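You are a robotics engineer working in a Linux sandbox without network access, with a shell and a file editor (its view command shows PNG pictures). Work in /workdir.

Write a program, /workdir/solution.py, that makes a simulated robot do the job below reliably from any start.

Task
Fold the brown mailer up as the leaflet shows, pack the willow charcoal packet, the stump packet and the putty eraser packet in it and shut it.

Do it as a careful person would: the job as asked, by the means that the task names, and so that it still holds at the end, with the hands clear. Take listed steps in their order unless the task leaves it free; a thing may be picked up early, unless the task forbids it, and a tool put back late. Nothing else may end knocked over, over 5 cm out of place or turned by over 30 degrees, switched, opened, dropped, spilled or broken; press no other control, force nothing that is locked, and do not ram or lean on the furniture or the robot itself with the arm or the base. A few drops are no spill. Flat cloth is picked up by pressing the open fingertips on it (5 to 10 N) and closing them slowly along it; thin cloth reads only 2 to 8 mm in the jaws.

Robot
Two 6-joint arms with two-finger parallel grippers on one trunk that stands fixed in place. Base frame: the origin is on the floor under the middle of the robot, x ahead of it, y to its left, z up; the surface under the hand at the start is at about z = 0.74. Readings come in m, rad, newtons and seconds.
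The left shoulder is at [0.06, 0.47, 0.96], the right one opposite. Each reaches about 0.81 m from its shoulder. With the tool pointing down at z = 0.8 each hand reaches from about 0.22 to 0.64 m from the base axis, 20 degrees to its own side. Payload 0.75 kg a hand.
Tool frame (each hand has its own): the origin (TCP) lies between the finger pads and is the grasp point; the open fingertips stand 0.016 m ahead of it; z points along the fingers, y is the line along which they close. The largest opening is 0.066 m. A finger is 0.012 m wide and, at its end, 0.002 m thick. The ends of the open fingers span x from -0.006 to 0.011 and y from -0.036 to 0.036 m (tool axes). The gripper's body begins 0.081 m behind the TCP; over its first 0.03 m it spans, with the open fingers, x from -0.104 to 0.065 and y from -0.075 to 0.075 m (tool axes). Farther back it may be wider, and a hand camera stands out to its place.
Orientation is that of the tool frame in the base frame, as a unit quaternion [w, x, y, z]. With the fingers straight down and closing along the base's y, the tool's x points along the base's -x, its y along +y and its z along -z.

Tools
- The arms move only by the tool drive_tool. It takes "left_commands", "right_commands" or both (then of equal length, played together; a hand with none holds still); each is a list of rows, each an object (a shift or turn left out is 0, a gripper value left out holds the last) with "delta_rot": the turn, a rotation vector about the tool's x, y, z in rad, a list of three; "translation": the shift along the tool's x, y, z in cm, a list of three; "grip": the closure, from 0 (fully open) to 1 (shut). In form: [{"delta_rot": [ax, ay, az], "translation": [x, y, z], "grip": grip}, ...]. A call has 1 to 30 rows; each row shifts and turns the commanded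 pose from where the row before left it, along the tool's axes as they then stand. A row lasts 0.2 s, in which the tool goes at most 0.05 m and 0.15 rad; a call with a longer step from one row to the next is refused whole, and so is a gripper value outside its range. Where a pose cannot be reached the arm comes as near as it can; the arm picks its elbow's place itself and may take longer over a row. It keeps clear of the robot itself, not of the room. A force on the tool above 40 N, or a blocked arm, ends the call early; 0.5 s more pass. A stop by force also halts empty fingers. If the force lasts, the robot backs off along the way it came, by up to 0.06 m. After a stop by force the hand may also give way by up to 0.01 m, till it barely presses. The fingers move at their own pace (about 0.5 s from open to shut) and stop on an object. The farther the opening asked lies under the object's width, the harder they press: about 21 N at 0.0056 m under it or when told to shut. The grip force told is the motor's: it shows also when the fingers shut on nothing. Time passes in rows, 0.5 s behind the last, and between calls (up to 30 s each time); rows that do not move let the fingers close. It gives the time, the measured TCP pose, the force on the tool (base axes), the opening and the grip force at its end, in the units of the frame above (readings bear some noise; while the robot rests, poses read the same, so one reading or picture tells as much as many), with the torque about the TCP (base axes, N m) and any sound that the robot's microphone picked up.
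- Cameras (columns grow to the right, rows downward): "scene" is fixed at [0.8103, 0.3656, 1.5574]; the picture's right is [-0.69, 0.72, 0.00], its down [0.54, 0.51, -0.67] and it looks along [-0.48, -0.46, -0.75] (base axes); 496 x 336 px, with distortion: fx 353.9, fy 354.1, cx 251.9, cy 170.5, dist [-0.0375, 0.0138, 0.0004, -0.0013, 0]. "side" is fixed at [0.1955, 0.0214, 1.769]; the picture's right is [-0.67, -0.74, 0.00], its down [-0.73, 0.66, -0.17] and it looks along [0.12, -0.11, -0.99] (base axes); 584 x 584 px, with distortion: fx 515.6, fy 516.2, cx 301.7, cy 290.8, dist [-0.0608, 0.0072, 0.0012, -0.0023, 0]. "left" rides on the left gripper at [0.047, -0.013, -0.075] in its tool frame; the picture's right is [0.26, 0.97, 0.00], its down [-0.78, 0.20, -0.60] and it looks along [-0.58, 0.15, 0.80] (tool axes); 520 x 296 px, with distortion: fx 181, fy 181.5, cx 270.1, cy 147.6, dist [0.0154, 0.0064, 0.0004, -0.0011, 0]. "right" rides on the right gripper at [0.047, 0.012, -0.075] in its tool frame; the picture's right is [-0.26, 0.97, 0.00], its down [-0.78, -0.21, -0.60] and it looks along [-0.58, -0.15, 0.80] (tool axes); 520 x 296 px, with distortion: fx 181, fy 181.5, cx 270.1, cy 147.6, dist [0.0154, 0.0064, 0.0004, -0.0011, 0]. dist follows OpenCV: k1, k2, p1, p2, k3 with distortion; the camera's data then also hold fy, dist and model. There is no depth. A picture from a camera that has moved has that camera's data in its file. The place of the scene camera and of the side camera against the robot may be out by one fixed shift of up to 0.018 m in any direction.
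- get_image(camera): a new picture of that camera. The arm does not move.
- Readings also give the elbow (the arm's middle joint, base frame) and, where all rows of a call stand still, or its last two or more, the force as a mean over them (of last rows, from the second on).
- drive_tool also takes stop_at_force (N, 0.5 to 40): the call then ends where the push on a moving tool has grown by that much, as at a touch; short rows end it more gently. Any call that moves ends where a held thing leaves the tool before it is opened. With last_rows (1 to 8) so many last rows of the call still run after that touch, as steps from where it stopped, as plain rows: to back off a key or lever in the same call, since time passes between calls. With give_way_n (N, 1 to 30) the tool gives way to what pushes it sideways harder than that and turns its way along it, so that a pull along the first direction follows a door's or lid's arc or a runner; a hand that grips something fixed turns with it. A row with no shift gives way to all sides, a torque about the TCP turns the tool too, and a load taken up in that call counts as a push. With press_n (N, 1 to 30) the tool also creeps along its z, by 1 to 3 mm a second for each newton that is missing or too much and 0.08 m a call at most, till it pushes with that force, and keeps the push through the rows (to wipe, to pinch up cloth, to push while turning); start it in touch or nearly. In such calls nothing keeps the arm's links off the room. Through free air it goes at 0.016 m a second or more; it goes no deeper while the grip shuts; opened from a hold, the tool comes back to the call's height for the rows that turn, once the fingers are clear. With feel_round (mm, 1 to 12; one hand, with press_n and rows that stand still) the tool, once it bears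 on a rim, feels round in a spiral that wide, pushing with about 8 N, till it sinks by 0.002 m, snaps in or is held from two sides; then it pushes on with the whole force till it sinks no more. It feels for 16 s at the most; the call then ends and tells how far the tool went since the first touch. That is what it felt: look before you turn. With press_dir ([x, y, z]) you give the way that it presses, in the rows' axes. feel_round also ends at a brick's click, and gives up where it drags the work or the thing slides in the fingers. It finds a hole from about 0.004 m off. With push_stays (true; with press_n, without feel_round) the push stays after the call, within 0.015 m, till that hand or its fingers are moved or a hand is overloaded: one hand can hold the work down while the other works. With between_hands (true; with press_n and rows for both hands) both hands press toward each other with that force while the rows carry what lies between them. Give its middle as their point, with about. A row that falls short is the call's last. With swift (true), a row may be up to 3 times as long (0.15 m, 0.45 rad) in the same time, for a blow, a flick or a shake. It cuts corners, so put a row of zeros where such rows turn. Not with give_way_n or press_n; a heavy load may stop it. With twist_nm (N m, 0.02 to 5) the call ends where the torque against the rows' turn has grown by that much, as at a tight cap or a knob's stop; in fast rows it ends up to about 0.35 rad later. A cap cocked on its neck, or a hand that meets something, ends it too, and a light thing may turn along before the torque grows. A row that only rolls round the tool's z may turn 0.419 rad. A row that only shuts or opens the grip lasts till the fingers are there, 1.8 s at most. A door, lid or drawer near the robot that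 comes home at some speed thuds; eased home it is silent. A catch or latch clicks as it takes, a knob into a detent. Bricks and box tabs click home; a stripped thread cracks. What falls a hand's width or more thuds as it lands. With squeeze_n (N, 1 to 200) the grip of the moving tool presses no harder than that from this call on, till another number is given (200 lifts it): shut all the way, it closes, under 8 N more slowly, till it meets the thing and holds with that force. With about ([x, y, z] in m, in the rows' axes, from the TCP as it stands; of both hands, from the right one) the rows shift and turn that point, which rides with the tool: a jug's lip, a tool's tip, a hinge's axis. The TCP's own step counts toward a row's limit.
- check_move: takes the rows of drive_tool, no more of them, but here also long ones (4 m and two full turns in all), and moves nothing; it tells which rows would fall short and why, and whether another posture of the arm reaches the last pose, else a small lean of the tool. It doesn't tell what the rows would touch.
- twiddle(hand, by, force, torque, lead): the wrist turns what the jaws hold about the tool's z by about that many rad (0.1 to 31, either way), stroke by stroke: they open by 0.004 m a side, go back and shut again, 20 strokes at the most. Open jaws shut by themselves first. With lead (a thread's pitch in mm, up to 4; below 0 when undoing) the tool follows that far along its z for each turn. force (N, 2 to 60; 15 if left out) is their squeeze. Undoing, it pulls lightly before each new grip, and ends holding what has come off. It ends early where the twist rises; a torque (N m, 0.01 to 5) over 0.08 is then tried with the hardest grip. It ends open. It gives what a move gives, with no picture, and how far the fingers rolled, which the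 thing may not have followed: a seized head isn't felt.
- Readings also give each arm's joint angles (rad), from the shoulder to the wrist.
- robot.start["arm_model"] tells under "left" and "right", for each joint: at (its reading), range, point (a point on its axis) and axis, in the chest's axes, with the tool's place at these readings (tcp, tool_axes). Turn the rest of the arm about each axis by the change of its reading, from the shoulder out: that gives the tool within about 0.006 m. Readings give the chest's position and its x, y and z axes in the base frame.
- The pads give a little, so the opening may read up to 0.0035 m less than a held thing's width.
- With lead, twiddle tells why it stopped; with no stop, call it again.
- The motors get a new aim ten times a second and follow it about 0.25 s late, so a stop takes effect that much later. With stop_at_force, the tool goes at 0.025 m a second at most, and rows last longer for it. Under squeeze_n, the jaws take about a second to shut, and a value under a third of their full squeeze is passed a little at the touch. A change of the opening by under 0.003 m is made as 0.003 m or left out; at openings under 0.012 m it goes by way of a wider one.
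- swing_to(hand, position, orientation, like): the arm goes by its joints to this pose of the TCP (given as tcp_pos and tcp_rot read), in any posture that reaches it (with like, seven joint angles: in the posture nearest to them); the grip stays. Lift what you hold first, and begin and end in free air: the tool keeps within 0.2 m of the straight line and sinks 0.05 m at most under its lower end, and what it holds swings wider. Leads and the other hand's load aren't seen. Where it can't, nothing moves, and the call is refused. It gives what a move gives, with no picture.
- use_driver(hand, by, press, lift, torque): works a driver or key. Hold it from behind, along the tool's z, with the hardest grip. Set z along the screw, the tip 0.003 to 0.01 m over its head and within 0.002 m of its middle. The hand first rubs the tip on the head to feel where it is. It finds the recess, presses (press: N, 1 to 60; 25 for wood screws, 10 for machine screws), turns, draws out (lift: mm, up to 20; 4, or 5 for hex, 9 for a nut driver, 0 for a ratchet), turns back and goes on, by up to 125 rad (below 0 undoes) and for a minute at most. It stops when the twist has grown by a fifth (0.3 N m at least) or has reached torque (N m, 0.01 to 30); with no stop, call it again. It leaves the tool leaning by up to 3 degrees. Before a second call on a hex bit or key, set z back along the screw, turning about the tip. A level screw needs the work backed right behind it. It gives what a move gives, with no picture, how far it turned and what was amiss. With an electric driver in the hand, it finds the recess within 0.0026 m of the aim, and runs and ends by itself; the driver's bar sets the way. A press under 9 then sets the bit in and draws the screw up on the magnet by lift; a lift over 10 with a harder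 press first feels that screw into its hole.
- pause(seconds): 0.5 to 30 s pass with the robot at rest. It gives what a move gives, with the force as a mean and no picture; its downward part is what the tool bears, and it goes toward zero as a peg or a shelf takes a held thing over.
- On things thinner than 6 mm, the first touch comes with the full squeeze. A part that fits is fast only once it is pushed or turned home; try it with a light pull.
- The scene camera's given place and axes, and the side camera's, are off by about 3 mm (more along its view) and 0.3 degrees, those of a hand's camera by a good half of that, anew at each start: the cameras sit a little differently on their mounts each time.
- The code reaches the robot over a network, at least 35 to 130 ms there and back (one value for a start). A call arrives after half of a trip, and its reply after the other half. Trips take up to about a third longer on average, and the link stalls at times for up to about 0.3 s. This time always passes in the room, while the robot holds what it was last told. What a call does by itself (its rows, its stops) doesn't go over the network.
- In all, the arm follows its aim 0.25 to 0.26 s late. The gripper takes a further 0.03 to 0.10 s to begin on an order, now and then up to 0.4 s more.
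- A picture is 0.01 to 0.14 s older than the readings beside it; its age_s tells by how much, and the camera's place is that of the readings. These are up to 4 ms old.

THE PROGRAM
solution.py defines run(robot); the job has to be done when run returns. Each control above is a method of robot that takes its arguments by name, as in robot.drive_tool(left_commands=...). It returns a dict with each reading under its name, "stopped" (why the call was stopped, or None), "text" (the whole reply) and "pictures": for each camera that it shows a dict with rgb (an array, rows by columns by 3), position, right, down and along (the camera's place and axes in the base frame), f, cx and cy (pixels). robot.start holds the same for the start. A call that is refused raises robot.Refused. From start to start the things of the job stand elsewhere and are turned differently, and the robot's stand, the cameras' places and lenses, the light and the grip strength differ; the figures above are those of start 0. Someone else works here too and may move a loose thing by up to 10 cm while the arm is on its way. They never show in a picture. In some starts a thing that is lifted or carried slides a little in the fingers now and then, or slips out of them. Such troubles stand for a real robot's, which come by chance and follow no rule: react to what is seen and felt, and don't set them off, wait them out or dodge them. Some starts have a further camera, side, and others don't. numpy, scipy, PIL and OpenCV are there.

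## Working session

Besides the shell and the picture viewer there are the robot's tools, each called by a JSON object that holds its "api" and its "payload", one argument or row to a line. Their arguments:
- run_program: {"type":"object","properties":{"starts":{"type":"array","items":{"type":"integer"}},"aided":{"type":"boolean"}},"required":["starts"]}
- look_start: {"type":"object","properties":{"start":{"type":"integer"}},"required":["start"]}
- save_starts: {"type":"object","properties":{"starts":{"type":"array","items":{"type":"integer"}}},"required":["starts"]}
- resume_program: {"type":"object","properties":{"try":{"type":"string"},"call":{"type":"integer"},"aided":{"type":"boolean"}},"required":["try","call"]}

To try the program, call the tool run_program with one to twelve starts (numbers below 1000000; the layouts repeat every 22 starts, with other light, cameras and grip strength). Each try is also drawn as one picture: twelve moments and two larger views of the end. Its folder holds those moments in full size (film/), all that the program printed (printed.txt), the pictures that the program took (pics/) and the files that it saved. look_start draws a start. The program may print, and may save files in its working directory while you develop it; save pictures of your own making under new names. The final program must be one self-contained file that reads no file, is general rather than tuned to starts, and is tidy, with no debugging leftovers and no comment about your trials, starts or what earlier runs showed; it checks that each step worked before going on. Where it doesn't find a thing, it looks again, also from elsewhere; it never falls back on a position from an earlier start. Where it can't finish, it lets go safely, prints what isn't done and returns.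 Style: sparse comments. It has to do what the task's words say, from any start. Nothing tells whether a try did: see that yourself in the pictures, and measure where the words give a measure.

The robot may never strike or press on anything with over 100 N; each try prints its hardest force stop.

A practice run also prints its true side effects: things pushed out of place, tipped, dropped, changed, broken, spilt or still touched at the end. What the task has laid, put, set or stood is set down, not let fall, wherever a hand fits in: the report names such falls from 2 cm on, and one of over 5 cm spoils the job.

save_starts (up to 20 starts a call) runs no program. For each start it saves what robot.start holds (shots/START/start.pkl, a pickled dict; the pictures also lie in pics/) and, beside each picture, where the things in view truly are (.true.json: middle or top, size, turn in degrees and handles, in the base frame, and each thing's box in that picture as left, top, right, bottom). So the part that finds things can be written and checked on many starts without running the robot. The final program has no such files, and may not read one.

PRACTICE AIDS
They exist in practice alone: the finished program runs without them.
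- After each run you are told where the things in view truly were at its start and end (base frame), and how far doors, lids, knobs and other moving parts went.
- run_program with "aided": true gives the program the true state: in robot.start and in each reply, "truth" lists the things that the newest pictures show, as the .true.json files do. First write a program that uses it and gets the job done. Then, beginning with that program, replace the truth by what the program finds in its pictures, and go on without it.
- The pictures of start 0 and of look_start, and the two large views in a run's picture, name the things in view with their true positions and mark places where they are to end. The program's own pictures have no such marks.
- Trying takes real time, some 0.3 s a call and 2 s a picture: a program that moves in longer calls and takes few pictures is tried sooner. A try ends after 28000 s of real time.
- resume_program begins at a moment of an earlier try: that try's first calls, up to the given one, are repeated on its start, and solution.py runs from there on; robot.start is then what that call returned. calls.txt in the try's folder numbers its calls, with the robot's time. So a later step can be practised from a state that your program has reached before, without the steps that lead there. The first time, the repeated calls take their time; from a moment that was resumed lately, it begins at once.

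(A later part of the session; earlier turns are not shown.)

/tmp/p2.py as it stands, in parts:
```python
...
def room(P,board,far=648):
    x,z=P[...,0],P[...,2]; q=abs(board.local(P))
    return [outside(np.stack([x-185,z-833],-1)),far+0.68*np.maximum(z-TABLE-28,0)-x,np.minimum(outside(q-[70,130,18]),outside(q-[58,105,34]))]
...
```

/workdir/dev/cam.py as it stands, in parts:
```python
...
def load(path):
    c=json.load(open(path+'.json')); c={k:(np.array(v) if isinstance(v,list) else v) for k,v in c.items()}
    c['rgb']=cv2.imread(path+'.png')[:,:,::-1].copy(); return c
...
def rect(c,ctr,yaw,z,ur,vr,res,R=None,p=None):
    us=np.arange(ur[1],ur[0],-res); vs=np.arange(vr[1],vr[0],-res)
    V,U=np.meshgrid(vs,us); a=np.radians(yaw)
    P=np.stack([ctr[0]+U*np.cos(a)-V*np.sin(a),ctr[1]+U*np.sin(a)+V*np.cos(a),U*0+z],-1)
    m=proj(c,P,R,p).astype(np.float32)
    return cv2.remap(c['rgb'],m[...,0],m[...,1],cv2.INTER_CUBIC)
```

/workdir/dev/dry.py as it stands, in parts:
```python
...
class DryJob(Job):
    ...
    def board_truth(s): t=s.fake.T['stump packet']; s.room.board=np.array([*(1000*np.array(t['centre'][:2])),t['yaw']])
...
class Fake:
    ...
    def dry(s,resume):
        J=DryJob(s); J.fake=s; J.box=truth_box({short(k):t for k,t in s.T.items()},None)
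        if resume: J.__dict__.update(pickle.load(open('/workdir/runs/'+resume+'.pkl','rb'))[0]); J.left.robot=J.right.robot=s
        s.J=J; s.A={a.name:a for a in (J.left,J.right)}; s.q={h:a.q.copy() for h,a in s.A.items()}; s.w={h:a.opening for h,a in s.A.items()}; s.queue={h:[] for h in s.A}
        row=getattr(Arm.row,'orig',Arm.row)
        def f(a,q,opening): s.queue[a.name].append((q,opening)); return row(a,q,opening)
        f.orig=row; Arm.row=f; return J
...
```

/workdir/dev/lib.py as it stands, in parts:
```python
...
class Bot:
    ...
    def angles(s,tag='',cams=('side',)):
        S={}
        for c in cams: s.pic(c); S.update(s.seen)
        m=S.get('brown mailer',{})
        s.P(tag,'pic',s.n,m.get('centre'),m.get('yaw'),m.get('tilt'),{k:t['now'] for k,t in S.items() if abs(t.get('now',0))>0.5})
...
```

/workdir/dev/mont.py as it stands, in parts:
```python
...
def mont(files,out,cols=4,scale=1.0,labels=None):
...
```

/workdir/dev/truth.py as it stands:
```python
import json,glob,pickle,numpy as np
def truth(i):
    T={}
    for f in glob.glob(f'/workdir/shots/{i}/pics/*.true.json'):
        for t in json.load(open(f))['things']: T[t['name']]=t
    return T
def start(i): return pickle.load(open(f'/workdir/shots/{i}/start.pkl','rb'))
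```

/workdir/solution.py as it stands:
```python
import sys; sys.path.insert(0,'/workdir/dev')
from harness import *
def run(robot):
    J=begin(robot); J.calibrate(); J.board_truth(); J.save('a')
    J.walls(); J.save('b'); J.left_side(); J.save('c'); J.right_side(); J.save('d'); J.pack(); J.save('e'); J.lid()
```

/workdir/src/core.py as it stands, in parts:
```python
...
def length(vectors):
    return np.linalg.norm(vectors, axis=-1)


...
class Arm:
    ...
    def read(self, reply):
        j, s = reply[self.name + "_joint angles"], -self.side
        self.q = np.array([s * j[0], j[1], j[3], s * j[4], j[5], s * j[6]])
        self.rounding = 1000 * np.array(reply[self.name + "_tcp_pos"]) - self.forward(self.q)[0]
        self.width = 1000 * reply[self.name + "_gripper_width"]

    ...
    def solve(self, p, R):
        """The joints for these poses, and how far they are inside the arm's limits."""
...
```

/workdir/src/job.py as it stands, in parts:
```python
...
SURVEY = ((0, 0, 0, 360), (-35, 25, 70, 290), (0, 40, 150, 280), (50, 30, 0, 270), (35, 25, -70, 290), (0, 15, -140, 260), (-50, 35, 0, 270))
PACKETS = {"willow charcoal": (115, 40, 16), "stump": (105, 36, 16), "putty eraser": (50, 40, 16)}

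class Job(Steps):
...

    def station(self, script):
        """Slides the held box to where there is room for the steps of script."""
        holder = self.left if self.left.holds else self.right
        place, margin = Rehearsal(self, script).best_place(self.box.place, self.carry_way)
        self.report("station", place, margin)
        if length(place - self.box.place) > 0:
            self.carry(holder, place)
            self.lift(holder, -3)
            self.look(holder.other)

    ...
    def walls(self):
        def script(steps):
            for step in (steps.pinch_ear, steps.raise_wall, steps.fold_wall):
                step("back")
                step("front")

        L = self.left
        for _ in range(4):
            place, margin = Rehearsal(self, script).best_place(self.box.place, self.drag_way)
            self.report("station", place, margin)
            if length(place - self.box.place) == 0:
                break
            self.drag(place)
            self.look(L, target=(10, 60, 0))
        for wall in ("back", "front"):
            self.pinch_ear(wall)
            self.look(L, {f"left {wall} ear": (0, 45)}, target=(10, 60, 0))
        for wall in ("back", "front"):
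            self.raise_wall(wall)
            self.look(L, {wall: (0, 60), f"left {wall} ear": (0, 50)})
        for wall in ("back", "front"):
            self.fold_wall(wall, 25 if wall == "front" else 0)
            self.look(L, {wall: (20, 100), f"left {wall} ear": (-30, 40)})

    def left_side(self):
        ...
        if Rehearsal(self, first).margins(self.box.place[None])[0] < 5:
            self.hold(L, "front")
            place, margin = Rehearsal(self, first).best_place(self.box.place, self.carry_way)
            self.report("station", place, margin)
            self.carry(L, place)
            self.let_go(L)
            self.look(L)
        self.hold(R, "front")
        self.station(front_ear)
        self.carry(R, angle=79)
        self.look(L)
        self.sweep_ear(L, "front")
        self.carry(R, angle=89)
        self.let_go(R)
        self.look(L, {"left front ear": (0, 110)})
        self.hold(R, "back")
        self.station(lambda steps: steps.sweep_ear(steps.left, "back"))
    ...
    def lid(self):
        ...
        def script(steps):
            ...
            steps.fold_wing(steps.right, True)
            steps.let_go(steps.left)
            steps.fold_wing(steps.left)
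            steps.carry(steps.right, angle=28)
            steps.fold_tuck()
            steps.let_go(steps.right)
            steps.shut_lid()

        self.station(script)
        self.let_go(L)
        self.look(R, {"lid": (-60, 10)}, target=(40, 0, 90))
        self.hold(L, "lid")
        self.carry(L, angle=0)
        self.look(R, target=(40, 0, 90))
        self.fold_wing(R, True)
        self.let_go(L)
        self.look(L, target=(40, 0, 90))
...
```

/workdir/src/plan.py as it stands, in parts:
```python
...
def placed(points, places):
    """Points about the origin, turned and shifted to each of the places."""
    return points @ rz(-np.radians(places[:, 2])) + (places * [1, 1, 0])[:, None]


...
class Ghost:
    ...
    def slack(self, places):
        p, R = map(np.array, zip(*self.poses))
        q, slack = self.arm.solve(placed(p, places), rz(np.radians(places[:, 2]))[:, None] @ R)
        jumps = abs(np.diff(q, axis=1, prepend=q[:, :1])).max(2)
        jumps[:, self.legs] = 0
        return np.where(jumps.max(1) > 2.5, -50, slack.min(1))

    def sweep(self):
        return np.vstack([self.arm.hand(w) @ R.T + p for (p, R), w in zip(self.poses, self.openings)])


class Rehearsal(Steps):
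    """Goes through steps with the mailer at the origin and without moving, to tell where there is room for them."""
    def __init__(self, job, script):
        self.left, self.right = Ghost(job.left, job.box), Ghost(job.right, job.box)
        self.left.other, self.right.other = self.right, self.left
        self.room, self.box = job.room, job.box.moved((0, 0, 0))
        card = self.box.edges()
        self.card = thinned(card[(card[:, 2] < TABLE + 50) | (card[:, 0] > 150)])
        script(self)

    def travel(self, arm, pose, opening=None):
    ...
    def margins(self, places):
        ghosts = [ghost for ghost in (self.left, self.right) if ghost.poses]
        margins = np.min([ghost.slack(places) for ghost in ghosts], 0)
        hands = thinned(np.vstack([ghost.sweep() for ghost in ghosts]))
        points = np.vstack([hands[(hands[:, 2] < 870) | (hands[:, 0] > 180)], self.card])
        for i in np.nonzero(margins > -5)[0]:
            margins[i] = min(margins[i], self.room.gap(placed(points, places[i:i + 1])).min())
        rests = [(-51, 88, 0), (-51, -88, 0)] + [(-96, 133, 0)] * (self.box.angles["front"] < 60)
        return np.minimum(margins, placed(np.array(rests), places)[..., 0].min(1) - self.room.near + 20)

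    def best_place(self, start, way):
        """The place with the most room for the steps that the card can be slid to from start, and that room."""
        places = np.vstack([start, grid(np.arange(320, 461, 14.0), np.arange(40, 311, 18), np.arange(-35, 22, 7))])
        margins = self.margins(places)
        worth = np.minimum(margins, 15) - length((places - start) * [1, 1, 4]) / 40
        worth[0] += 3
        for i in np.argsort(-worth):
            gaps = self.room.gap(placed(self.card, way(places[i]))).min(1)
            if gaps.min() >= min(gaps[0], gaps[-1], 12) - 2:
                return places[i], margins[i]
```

```bash
cd /workdir && python3 - <<'E'
s=open('src/plan.py').read()
s=s.replace("""        rests = [(-51, 88, 0), (-51, -88, 0)] + [(-96, 133, 0)] * (self.box.angles["front"] < 60)
        return np.minimum(margins, placed(np.array(rests), places)""","""        return np.minimum(margins, placed(self.rests, places)""")
s=s.replace("""        script(self)
""","""        self.rests = np.array([(-51, -88, 0), (-51, 88, 0) if self.box.angles["front"] > 60 else (-96, 133, 0)])
        script(self)
""")
s=s.replace('''    def best_place(self, start, way):
        """The place with the most room for the steps that the card can be slid to from start, and that room."""''','''    def best_place(self, start, home, way):
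        """A place near home that has room for the steps and that the card can be slid to from start, and that room."""''')
s=s.replace("length((places - start) * [1, 1, 4]) / 40","length((places - home) * [1, 1, 4]) / 16")
open('src/plan.py','w').write(s)
s=open('src/job.py').read()
s=s.replace("def station(self, script):","def station(self, home, script):").replace("Rehearsal(self, script).best_place(self.box.place, self.carry_way)","Rehearsal(self, script).best_place(self.box.place, home, self.carry_way)")
s=s.replace("best_place(self.box.place, self.drag_way)","best_place(self.box.place, FLAT, self.drag_way)").replace("best_place(self.box.place, self.carry_way)","best_place(self.box.place, LEFT, self.carry_way)")
s=s.replace("self.station(front_ear)","self.station(LEFT, front_ear)")
import re
s=re.sub(r"self.station\((lambda steps: \(?steps.\w+\(steps.left)",r"self.station(LEFT, \1",s)
s=re.sub(r"self.station\((lambda steps: steps.\w+\(steps.right)",r"self.station(RIGHT, \1",s)
s=re.sub(r"self.station\((lambda steps: \[?steps.(bend|put))",r"self.station(PACKING, \1",s).replace("self.station(script)","self.station(RIGHT, script)")
s=s.replace("PACKETS =","# Where the mailer is best worked on, if there is room.\nFLAT, LEFT, RIGHT, PACKING = (372, 225, -7), (385, 148, 0), (375, 115, 0), (370, 90, -5)\nPACKETS =")
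open('src/job.py','w').write(s)
E
time python3 dev/dry.py 6,18
```

```text
start 6Traceback (most recent call last):
  File "/workdir/dev/dry.py", line 91, in <module>
    finally: F.report()
             ~~~~~~~~^^
  File "/workdir/dev/dry.py", line 80, in report
    print(' ; '.join(' '.join('%.0f'%x if isinstance(x,float) else str(x.round().astype(int)) if hasattr(x,'round') else x[:6] for x in t[1:]) for t in s.say))
          ~~~~~~~~~~^^^^^^^^^^^^^^^^^^^^^^^^^^^^^^^^^^^^^^^^^^^^^^^^^^^^^^^^^^^^^^^^^^^^^^^^^^^^^^^^^^^^^^^^^^^^^^^^^^^^^^^^^^^^^^^^^^^^^^^^^^^^^^^^^^^^^^^^^^
  File "/workdir/dev/dry.py", line 80, in <genexpr>
    print(' ; '.join(' '.join('%.0f'%x if isinstance(x,float) else str(x.round().astype(int)) if hasattr(x,'round') else x[:6] for x in t[1:]) for t in s.say))
                     ~~~~~~~~^^^^^^^^^^^^^^^^^^^^^^^^^^^^^^^^^^^^^^^^^^^^^^^^^^^^^^^^^^^^^^^^^^^^^^^^^^^^^^^^^^^^^^^^^^^^^^^^^^^^^^^^^^^^^^^^^
  File "/workdir/dev/dry.py", line 80, in <genexpr>
    print(' ; '.join(' '.join('%.0f'%x if isinstance(x,float) else str(x.round().astype(int)) if hasattr(x,'round') else x[:6] for x in t[1:]) for t in s.say))
                                                                                                                         ~^^^^
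TypeError: 'int' object is not subscriptable

real	0m13.989s
user	0m13.823s
sys	0m0.222s
```

```bash
cd /workdir && sed -i "s/if isinstance(x,float) else str(x.round/if isinstance(x,(float,int)) else str(x.round/" dev/dry.py && (python3 dev/dry.py 6,18,20 > /tmp/a.txt 2>&1 & python3 dev/dry.py 1,4,21 > /tmp/b.txt 2>&1; wait; cat /tmp/a.txt /tmp/b.txt | cut -c1-420)
```

```text
start 6
[348 292 -14] 14 ; [348 292 -14] 14 ; [390 148   0] 15 ; [390 148   0] 15 ; [390 148   0] 25 ; [390 148   0] 25 ; [390 148   0] 15 ; [376 112   0] 16 ; [376 112   0] 15 ; [376 112   0] 14 ; [376 112   0] 19 ; [376 112   0] 25 ; [376  94  -7] 18 ; willow 10 ; stump 10 ; putty  10 ; [376  94  -7] 20
    196 pack/pick | room -12 [ 443. -273.  762.]
    time 1049
start 18
[348 292 -14] 14 ; [348 292 -14] 14 ; [376 238 -14] 17 ; [376 238 -14] 13 ; [376 238 -14] 14 ; [376 238 -14] 14 ; [320 166  -7] 4 ; [418 220 -28] 6 ; [348 220  -7] 10 ; [348 220  -7] 9 ; [362 130  14] 10 ; [334 130   0] 17 ; [320  94  -7] 17 ; willow 10 ; stump 10 ; putty  10 ; [320  94  -7] 11
    162 left_side/station/carry | room 9 [354. -27. 763.]
    162 left_side/station/lift | room 6 [353. -34. 763.]
    163 left_side/roll_side | room 1 [186. 230. 830.]
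    164 left_side/let_go | room 3 [349. -67. 775.]
    172 right_side/sweep_ear | room 9 [358. -21. 764.]
    175 right_side/raise_side | room 10 [ 320. -123.  784.]
    196 pack/pick/travel | card>finger 0 [ 134. -114.  115.]
    196 pack/pick | room -12 [417. -85. 762.]
    225 lid/carry | room 8 [340. -84. 782.]
    228 lid/let_go | room 8 [340. -84. 782.]
    time 1067
start 20
[390 202  -7] 13 ; [390 202  -7] 13 ; [390 202  -7] 14 ; [390 202  -7] 19 ; [390 202  -7] 19 ; [362 184   0] 8 ; [432 184 -35] 13 ; [376 184  -7] 16 ; [376 184  -7] 13 ; [376 112   0] 19 ; [376 112   0] 25 ; [376  94  -7] 18 ; willow 10 ; stump 10 ; putty  10 ; [376 130   0] 13
    196 pack/pick | room -12 [ 457. -135.  762.]
    197 pack/put | hand 3 [-3.  5. 21.]
    time 1034
start 1
[348 292 -14] 14 ; [348 292 -14] 14 ; [390 148   0] 15 ; [390 148   0] 13 ; [390 148   0] 19 ; [390 148   0] 19 ; [390 148   0] 11 ; [348 166   7] 11 ; [348 166   7] 18 ; [362 148   0] 17 ; [376 112   0] 19 ; [376 112   0] 25 ; [376  94  -7] 18 ; willow 10 ; stump 10 ; putty  1 ; [376  94  -7] 13
    164 left_side/let_go | room 9 [ 447. -100.  783.]
    196 pack/pick | room -13 [ 565. -148.  761.]
    time 1052
start 4
[362 256 -14] 14 ; [362 256 -14] 14 ; [390 148   0] 15 ; [390 148   0] 25 ; [390 148   0] 25 ; [390 148   0] 15 ; [362 166   7] 15 ; [362 166   7] 20 ; [334 148  -7] 11 ; [376 112   0] 19 ; [376 112   0] 25 ; [376  94  -7] 18 ; willow 10 ; stump 10 ; putty  10 ; [376  94  -7] 13
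    196 pack/pick | room -12 [ 405. -177.  762.]
    time 1041
start 21
[362 256 -14] 14 ; [362 256 -14] 14 ; [418 184  -7] 15 ; [418 184  -7] 15 ; [418 184  -7] 15 ; [348 184   7] 13 ; [348 184   7] 9 ; [348 184   7] 14 ; [348 184  -7] 10 ; [376 112   0] 19 ; [376 112   0] 25 ; [376  94  -7] 18 ; willow 10 ; stump 10 ; putty  10 ; [376 130   0] 13
    163 left_side/roll_side | room 10 [195. 277. 835.]
    172 right_side/sweep_ear | room 5 [356. -68. 778.]
    196 pack/pick | room -12 [ 385. -144.  762.]
    time 1041
```

```bash
cd /workdir && cat > /tmp/p3.py <<'E'
import sys; sys.path[:0]=['/workdir/src','/workdir/dev']
from dry import *
F=Fake(6); J=F.dry(None); J.board_truth()
def script(steps):
    for step in (steps.pinch_ear, steps.raise_wall, steps.fold_wall):
        step("back"); step("front")
r=Rehearsal(J,script); g=r.left
for pl in ([375,223,-9],[376,220,0],[348,292,-14],[350,230,-7],[360,230,-14]):
    pl=np.array([pl],float); p,R=map(np.array,zip(*g.poses)); q,s=J.left.solve(placed(p,pl),rz(np.radians(pl[:,2]))[:,None]@R)
    print(pl,r.margins(pl),g.slack(pl),[ (round(s[0,a:b].min()),np.degrees(q[0,a+s[0,a:b].argmin()])[3:].round()) for a,b in zip(g.legs,g.legs[1:]+[999])])
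    P_=placed(np.vstack([g.sweep(),r.card]),pl)[0]; k=J.room.gap(P_).argmin(); print('   room',J.room.gap(P_).min(),P_[k])
E
python3 /tmp/p3.py
```

```text
[[375. 223.  -9.]] [-3.4] [8.7] [(37, array([-5., 44., -6.])), (18, array([-8., 25., -8.])), (19, array([-34., 106.,  23.])), (42, array([-39.,  83.,  13.])), (41, array([-92.,  48.,  59.])), (9, array([-121.,   44.,  104.]))]
   room -3.4478734353517666 [651.4 234.5 741.4]
[[376. 220.   0.]] [-8.5] [-8.5] [(34, array([ -5.,  41., -15.])), (16, array([ -8.,  23., -21.])), (14, array([-127.,   46.,  160.])), (39, array([-78.,  46.,  74.])), (40, array([-108.,   47.,   68.])), (-9, array([-131.,   48.,  111.]))]
   room 0.0 [648.  175.8 741.4]
[[348. 292. -14.]] [13.5] [14.6] [(33, array([-3., 40.,  4.])), (15, array([-5., 22.,  7.])), (15, array([-27., 110.,  32.])), (38, array([-28.,  87.,  35.])), (42, array([-41.,  83., -37.])), (15, array([-88.,  46., 100.]))]
   room 13.546508583877799 [198.3 472.4 835.5]
[[350. 230.  -7.]] [-7.5] [-7.5] [(33, array([-6., 40., -8.])), (15, array([ -9.,  22., -10.])), (16, array([-115.,   48.,  158.])), (42, array([-67.,  49.,  74.])), (42, array([-97.,  49.,  66.])), (-7, array([-128.,   48.,  111.]))]
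   room 0.48740753564868555 [185.5 382.  825. ]
[[360. 230. -14.]] [6.5] [12.4] [(37, array([-5., 44., -2.])), (18, array([-9., 25., -1.])), (16, array([-32., 109.,  25.])), (40, array([-35.,  85.,  15.])), (43, array([-85.,  50.,  57.])), (12, array([-109.,   44.,  102.]))]
   room 6.518304883317569 [665.6 375.8 803.4]
```

```bash
cd /workdir && cat > /tmp/map2.py <<'E'
import sys; sys.path[:0]=['/workdir/src','/workdir/dev']
import cam,mont,cv2,numpy as np
ims=[]
for i in range(22):
    c=cam.load(f'/workdir/shots/{i}/pics/000_scene'); im=cam.rect(c,(0,0),0,0.74,(0.15,0.9),(-0.55,0.65),0.004)[:,:,::-1].copy()
    for x in (200,300,600,700): r=int((900-x)/4); cv2.line(im,(0,r),(300,r),(0,0,255),1)
    for y in (0,300): r=int((650-y)/4); cv2.line(im,(r,0),(r,200),(0,255,0),1)
    ims.append(im)
mont.mont(ims,'/workdir/v/m.png',5)
E
python3 /tmp/map2.py
```

```text
(no output)
```

View /workdir/v/m.png

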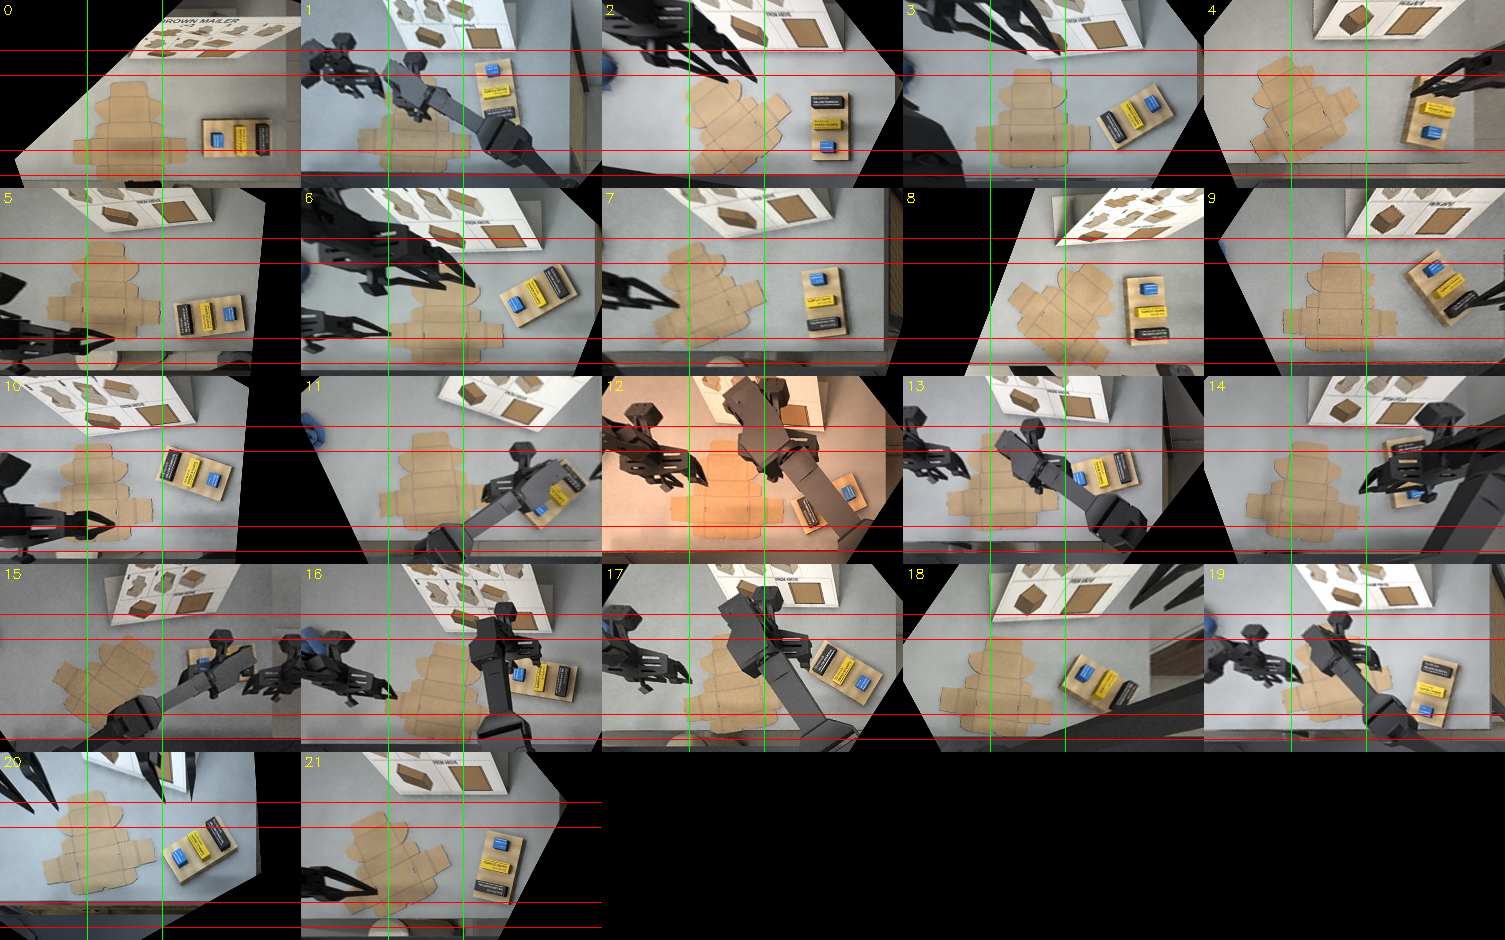

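```bash
cd /workdir; wc -l src/*.py dev/*.py; cat src/core.py
```

```text
   245 src/core.py
   230 src/job.py
   122 src/model.py
   107 src/plan.py
   212 src/see.py
   359 src/steps.py
    36 dev/blank.py
    14 dev/cal1.py
    24 dev/cal2.py
    26 dev/cal3.py
    27 dev/cam.py
    91 dev/dry.py
    32 dev/feas.py
   104 dev/harness.py
    29 dev/kin.py
   127 dev/lib.py
    14 dev/mont.py
    31 dev/opt.py
    39 dev/pinch.py
     7 dev/plans.py
    40 dev/search.py
    18 dev/servo1.py
    20 dev/servo2.py
     7 dev/truth.py
    13 dev/vis.py
  1974 total
from functools import partial

import cv2
import numpy as np
from scipy.ndimage import gaussian_filter, map_coordinates
from scipy.optimize import least_squares
from scipy.spatial import cKDTree
from scipy.spatial.transform import Rotation

# Lengths are in mm, angles in degrees, except joint angles (rad).
TABLE = 740.0
UP = np.array([0.0, 0.0, 1.0])
OPEN = 66.0
FINGERTIP = np.array([4.0, 0.0, 16.0])
UPPER_ARM, ELBOW_SKEW, FOREARM, HAND = 305.85, 0.19595, 300.0, 199.7
FLANGE = np.array([[0.0, 0, 1], [0, 1, 0], [-1, 0, 0]])


class Trouble(Exception):
    pass


def turn(vector):
    return Rotation.from_rotvec(vector).as_matrix()


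def turn_of(matrix):
    return Rotation.from_matrix(matrix).as_rotvec()


def spin(axis, angle):
    c, s, i, j = np.cos(angle), np.sin(angle), (axis + 1) % 3, (axis + 2) % 3
    R = np.zeros(np.shape(angle) + (3, 3))
    R[..., axis, axis], R[..., i, i], R[..., j, j], R[..., j, i], R[..., i, j] = 1, c, c, s, -s
    return R


rx, ry, rz = (partial(spin, axis) for axis in range(3))


def cos(degrees):
    return np.cos(np.radians(degrees))


def sin(degrees):
    return np.sin(np.radians(degrees))


def wrap(degrees, period=360):
    return (degrees + period / 2) % period - period / 2


def length(vectors):
    return np.linalg.norm(vectors, axis=-1)


def grid(*axes):
    return np.stack(np.meshgrid(*axes, indexing="ij"), -1).reshape(-1, len(axes))


def block(*spans, step=25):
    return grid(*[np.linspace(a, b, 2 + int((b - a) / step)) for a, b in spans])


def lean(azimuth, tilt, roll=0, skew=0):
    """Fingers tilted from straight down toward azimuth, and by skew to its left; roll 0 has the camera below."""
    azimuth, tilt, roll, skew = np.radians([azimuth, tilt, roll, skew])
    return rz(azimuth) @ ry(-tilt) @ rx(skew) @ np.diag([-1.0, 1, -1]) @ rz(roll)


def toward(R, way):
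    """The unit vector along the jaws' line that points most nearly along way."""
    return R[:, 1] * np.sign(R[:, 1] @ way)


def fingers(opening):
    """Points on the two fingers, in the tool's axes from the point between the fingertips."""
    sections = ((0, -7, 7, 0, 2), (25, -14, 14, 2, 14), (50, -21, 20, 3, 28), (75, -28, 27, 5, 30))
    return [np.array([(x, s * (opening / 2 + y), -back) for back, x0, x1, y0, y1 in sections
                      for x in (x0, x1) for y in (y0, y1)]) for s in (1, -1)]


class Arm:
    """One arm, with its calibration. A pose is the point between the fingertips and the tool's orientation."""

    def __init__(self, robot, name):
        self.robot, self.name, self.other = robot, name, None
        self.side = s = 1 if name == "left" else -1
        self.shoulder = np.array([60.0, 470.0 * s, 960.0])
        self.body = [block((-39, 21), (-75, 75), (-130, -97)), block((-36, 28), (-36, 36), (-230, -130), step=40),
                     block((-114, -59), (-25, 25), (-165, -100)), block((26, 61), (-13 * s - 18, -13 * s + 18), (-118, -88))]
        self.offsets, self.shift, self.mount = np.zeros(6), np.zeros(3), np.zeros(6)
        self.opening, self.holds, self.raised, self.clicks = OPEN, None, 0, 0
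        self.heading, self.pressing = np.zeros(6), False
        self.read(robot.start)
        self.sync()

    def read(self, reply):
        j, s = reply[self.name + "_joint angles"], -self.side
        self.q = np.array([s * j[0], j[1], j[3], s * j[4], j[5], s * j[6]])
        self.rounding = 1000 * np.array(reply[self.name + "_tcp_pos"]) - self.forward(self.q)[0]
        self.width = 1000 * reply[self.name + "_gripper_width"]

    def call(self, control, **arguments):
        reply = getattr(self.robot, control)(**arguments)
        self.read(reply)
        self.other.read(reply)
        self.clicks += "click" in reply["text"]
        return reply

    def sync(self):
        self.q_aim, self.bias = self.q.copy(), np.zeros(6)
        self.q_sent = self.q + self.lag(self.q)

    def anchor(self):
        """After a move through free air: takes up what is left between the hand and its aim."""
        self.q_aim, self.bias = self.q.copy(), self.q_sent - self.q - self.lag(self.q)

    def links(self, q):
        """The elbow, the wrist and the tool's orientation."""
        q = np.asarray(q).T
        upper = rz(q[0]) @ ry(q[1])
        fore = upper @ ry(q[2] - np.pi / 2)
        elbow = self.shoulder + upper @ ry(ELBOW_SKEW)[:, 2] * UPPER_ARM
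        return elbow, elbow + fore[..., 0] * FOREARM, fore @ rx(q[3]) @ ry(q[4]) @ rx(q[5]) @ FLANGE

    def hand(self, opening):
        return np.vstack(self.body + fingers(opening))

    def cloud(self, q, opening):
        """Points on the hand and along the forearm, and how far the arm stands out round each."""
        (p, R), (elbow, wrist, _), hand = self.pose(q), self.links(q + self.offsets), self.hand(opening)
        forearm = np.linspace(elbow, wrist, 7, axis=-2) + self.shift
        points = np.concatenate([hand @ np.swapaxes(R, -1, -2) + p[..., None, :], forearm], -2)
        return points, np.r_[np.zeros(len(hand)), np.full(7, 38)]

    def forward(self, q):
        _, wrist, R = self.links(q)
        return wrist + R[..., 2] * HAND, R

    def pose(self, q):
        p, R = self.forward(q + self.offsets)
        return p + self.shift + R @ FINGERTIP, R

    def now(self):
        p, R = self.pose(self.q)
        return p + self.rounding, R

    def aim(self):
        return self.pose(self.q_aim)

    def solve(self, p, R):
        """The joints for these poses, and how far they are inside the arm's limits."""
        w = p - self.shift - R @ (FINGERTIP + UP * HAND) - self.shoulder
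        span = length(w)
        d = np.clip(span, 10, 605)
        q0 = np.arctan2(w[..., 1], w[..., 0])
        q1 = np.arccos(w[..., 2] / span) - ELBOW_SKEW - np.arccos((UPPER_ARM ** 2 + d * d - FOREARM ** 2) / (2 * UPPER_ARM * d))
        q2 = np.pi + ELBOW_SKEW - np.arccos((UPPER_ARM ** 2 + FOREARM ** 2 - d * d) / (2 * UPPER_ARM * FOREARM))
        M = ry(np.pi / 2 - q1 - q2) @ rz(-q0) @ R @ FLANGE.T
        q = np.stack([q0, q1, q2, np.arctan2(M[..., 1, 0], -M[..., 2, 0]), np.arccos(np.clip(M[..., 0, 0], -1, 1)),
                      np.arctan2(M[..., 0, 1], M[..., 0, 2])], -1) - self.offsets
        a = np.degrees(np.moveaxis(q, -1, 0))
        return q, np.min([599 - span, (span - 160) / 2, 3 * (69.3 - a[1]), 174 - abs(a[3]), a[4] - 7, 125 - a[4], 174 - abs(a[5])], 0)

    def joints(self, p, R):
        q, slack = self.solve(p, R)
        if slack < 0:
            raise Trouble(f"the {self.name} arm cannot reach {np.round(p)}")
        return q

    def lag(self, q):
        """What friction and sag take from each joint, by the way it last went."""
        elbow, wrist = UPPER_ARM * np.sin(q[1] + ELBOW_SKEW) / 1000, FOREARM * np.sin(q[1] + q[2]) / 1000
        rising = np.array([2, 0.5 - 31 * elbow, 11 - 52 * wrist, 4.5, 2.6, 1])
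        falling = np.array([-2, -14.5 - 93 * elbow, 3 - 80 * wrist, -4.5, -7.3, -1])
        return (rising + falling + self.heading * (rising - falling)) / 2000

    def row(self, q, opening):
        self.heading = np.clip(self.heading + (q - self.q_aim) / 0.001, -1, 1)
        if self.pressing:
            self.heading[1] = 1
        p0, R0 = self.forward(self.q_sent)
        self.q_aim, self.q_sent = q, q + self.lag(q) + self.bias
        p, R = self.forward(self.q_sent)
        row = {"translation": (R0.T @ (p - p0) / 10).tolist(), "delta_rot": turn_of(R0.T @ R).tolist()}
        if opening != self.opening:
            self.opening = opening
            row["grip"] = float(np.clip(1 - opening / OPEN, 0, 1))
        return row

    def drive(self, joints, opening=None, **options):
        openings = np.broadcast_to(self.opening if opening is None else opening, len(joints))
        for i in range(0, len(joints), 30):
            rows = [self.row(q, w) for q, w in zip(joints[i:i + 30], openings[i:])]
            reply = self.call("drive_tool", **{self.name + "_commands": rows}, **options)
            (p, R), (p_aim, R_aim) = self.now(), self.aim()
            if reply["stopped"] or length(p - p_aim) > 25 or length(turn_of(R.T @ R_aim)) > 0.15:
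                self.sync()
                raise Trouble(f"the {self.name} arm was held up: {reply['stopped']}")

    def play(self, poses, opening=None, **options):
        """One row for each pose."""
        joints = [self.joints(*pose) for pose in poses]
        if np.abs(np.diff([self.q_aim] + joints, axis=0)).max() > 0.7:
            raise Trouble(f"the {self.name} wrist would have to flip")
        self.drive(joints, opening, **options)

    def move(self, *way, step=25.0, opening=None, **options):
        """Straight lines through the poses of way, at step mm a row."""
        (p0, R0), poses = self.aim(), []
        for p, R in way:
            twist = turn_of(R0.T @ R)
            n = int(max(1, np.ceil(length(p - p0) / step - 1e-3), np.ceil(length(twist) / 0.11)))
            poses += [(p0 + (p - p0) * k / n, R0 @ turn(twist * k / n)) for k in range(1, n + 1)]
            p0, R0 = p, R
        self.play(poses, opening, **options)

    def arc(self, way):
        """The rows that lead through the poses of way by the joints."""
        q0, joints = self.q_aim, []
        for pose in way:
            q = self.joints(*pose)
            p, R = self.forward(np.linspace(q0, q, 21))
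            pace = max(length(np.diff(p, axis=0)).max() / 36, length(turn_of(np.swapaxes(R[:-1], 1, 2) @ R[1:])).max() / 0.125)
            joints += list(np.linspace(q0, q, 1 + int(np.ceil(max(20 * pace, np.abs(q - q0).max() / 0.25, 1))))[1:])
            q0 = q
        return np.array(joints)

    def jaws(self, opening, squeeze=200, rows=3):
        self.drive([self.q_aim] * rows, opening, squeeze_n=squeeze)

    def settle(self, within=1.0):
        """Takes out what friction has left between the hand and its aim."""
        p_aim = self.aim()[0]
        for _ in range(3):
            p, R = self.now()
            if length(p - p_aim) < within:
                break
            self.anchor()
            self.drive([self.joints(p_aim - self.rounding, R)] * 2)

    def wait(self, seconds):
        for _ in range(int(np.ceil(seconds / 30))):
            self.call("pause", seconds=seconds / np.ceil(seconds / 30))
```

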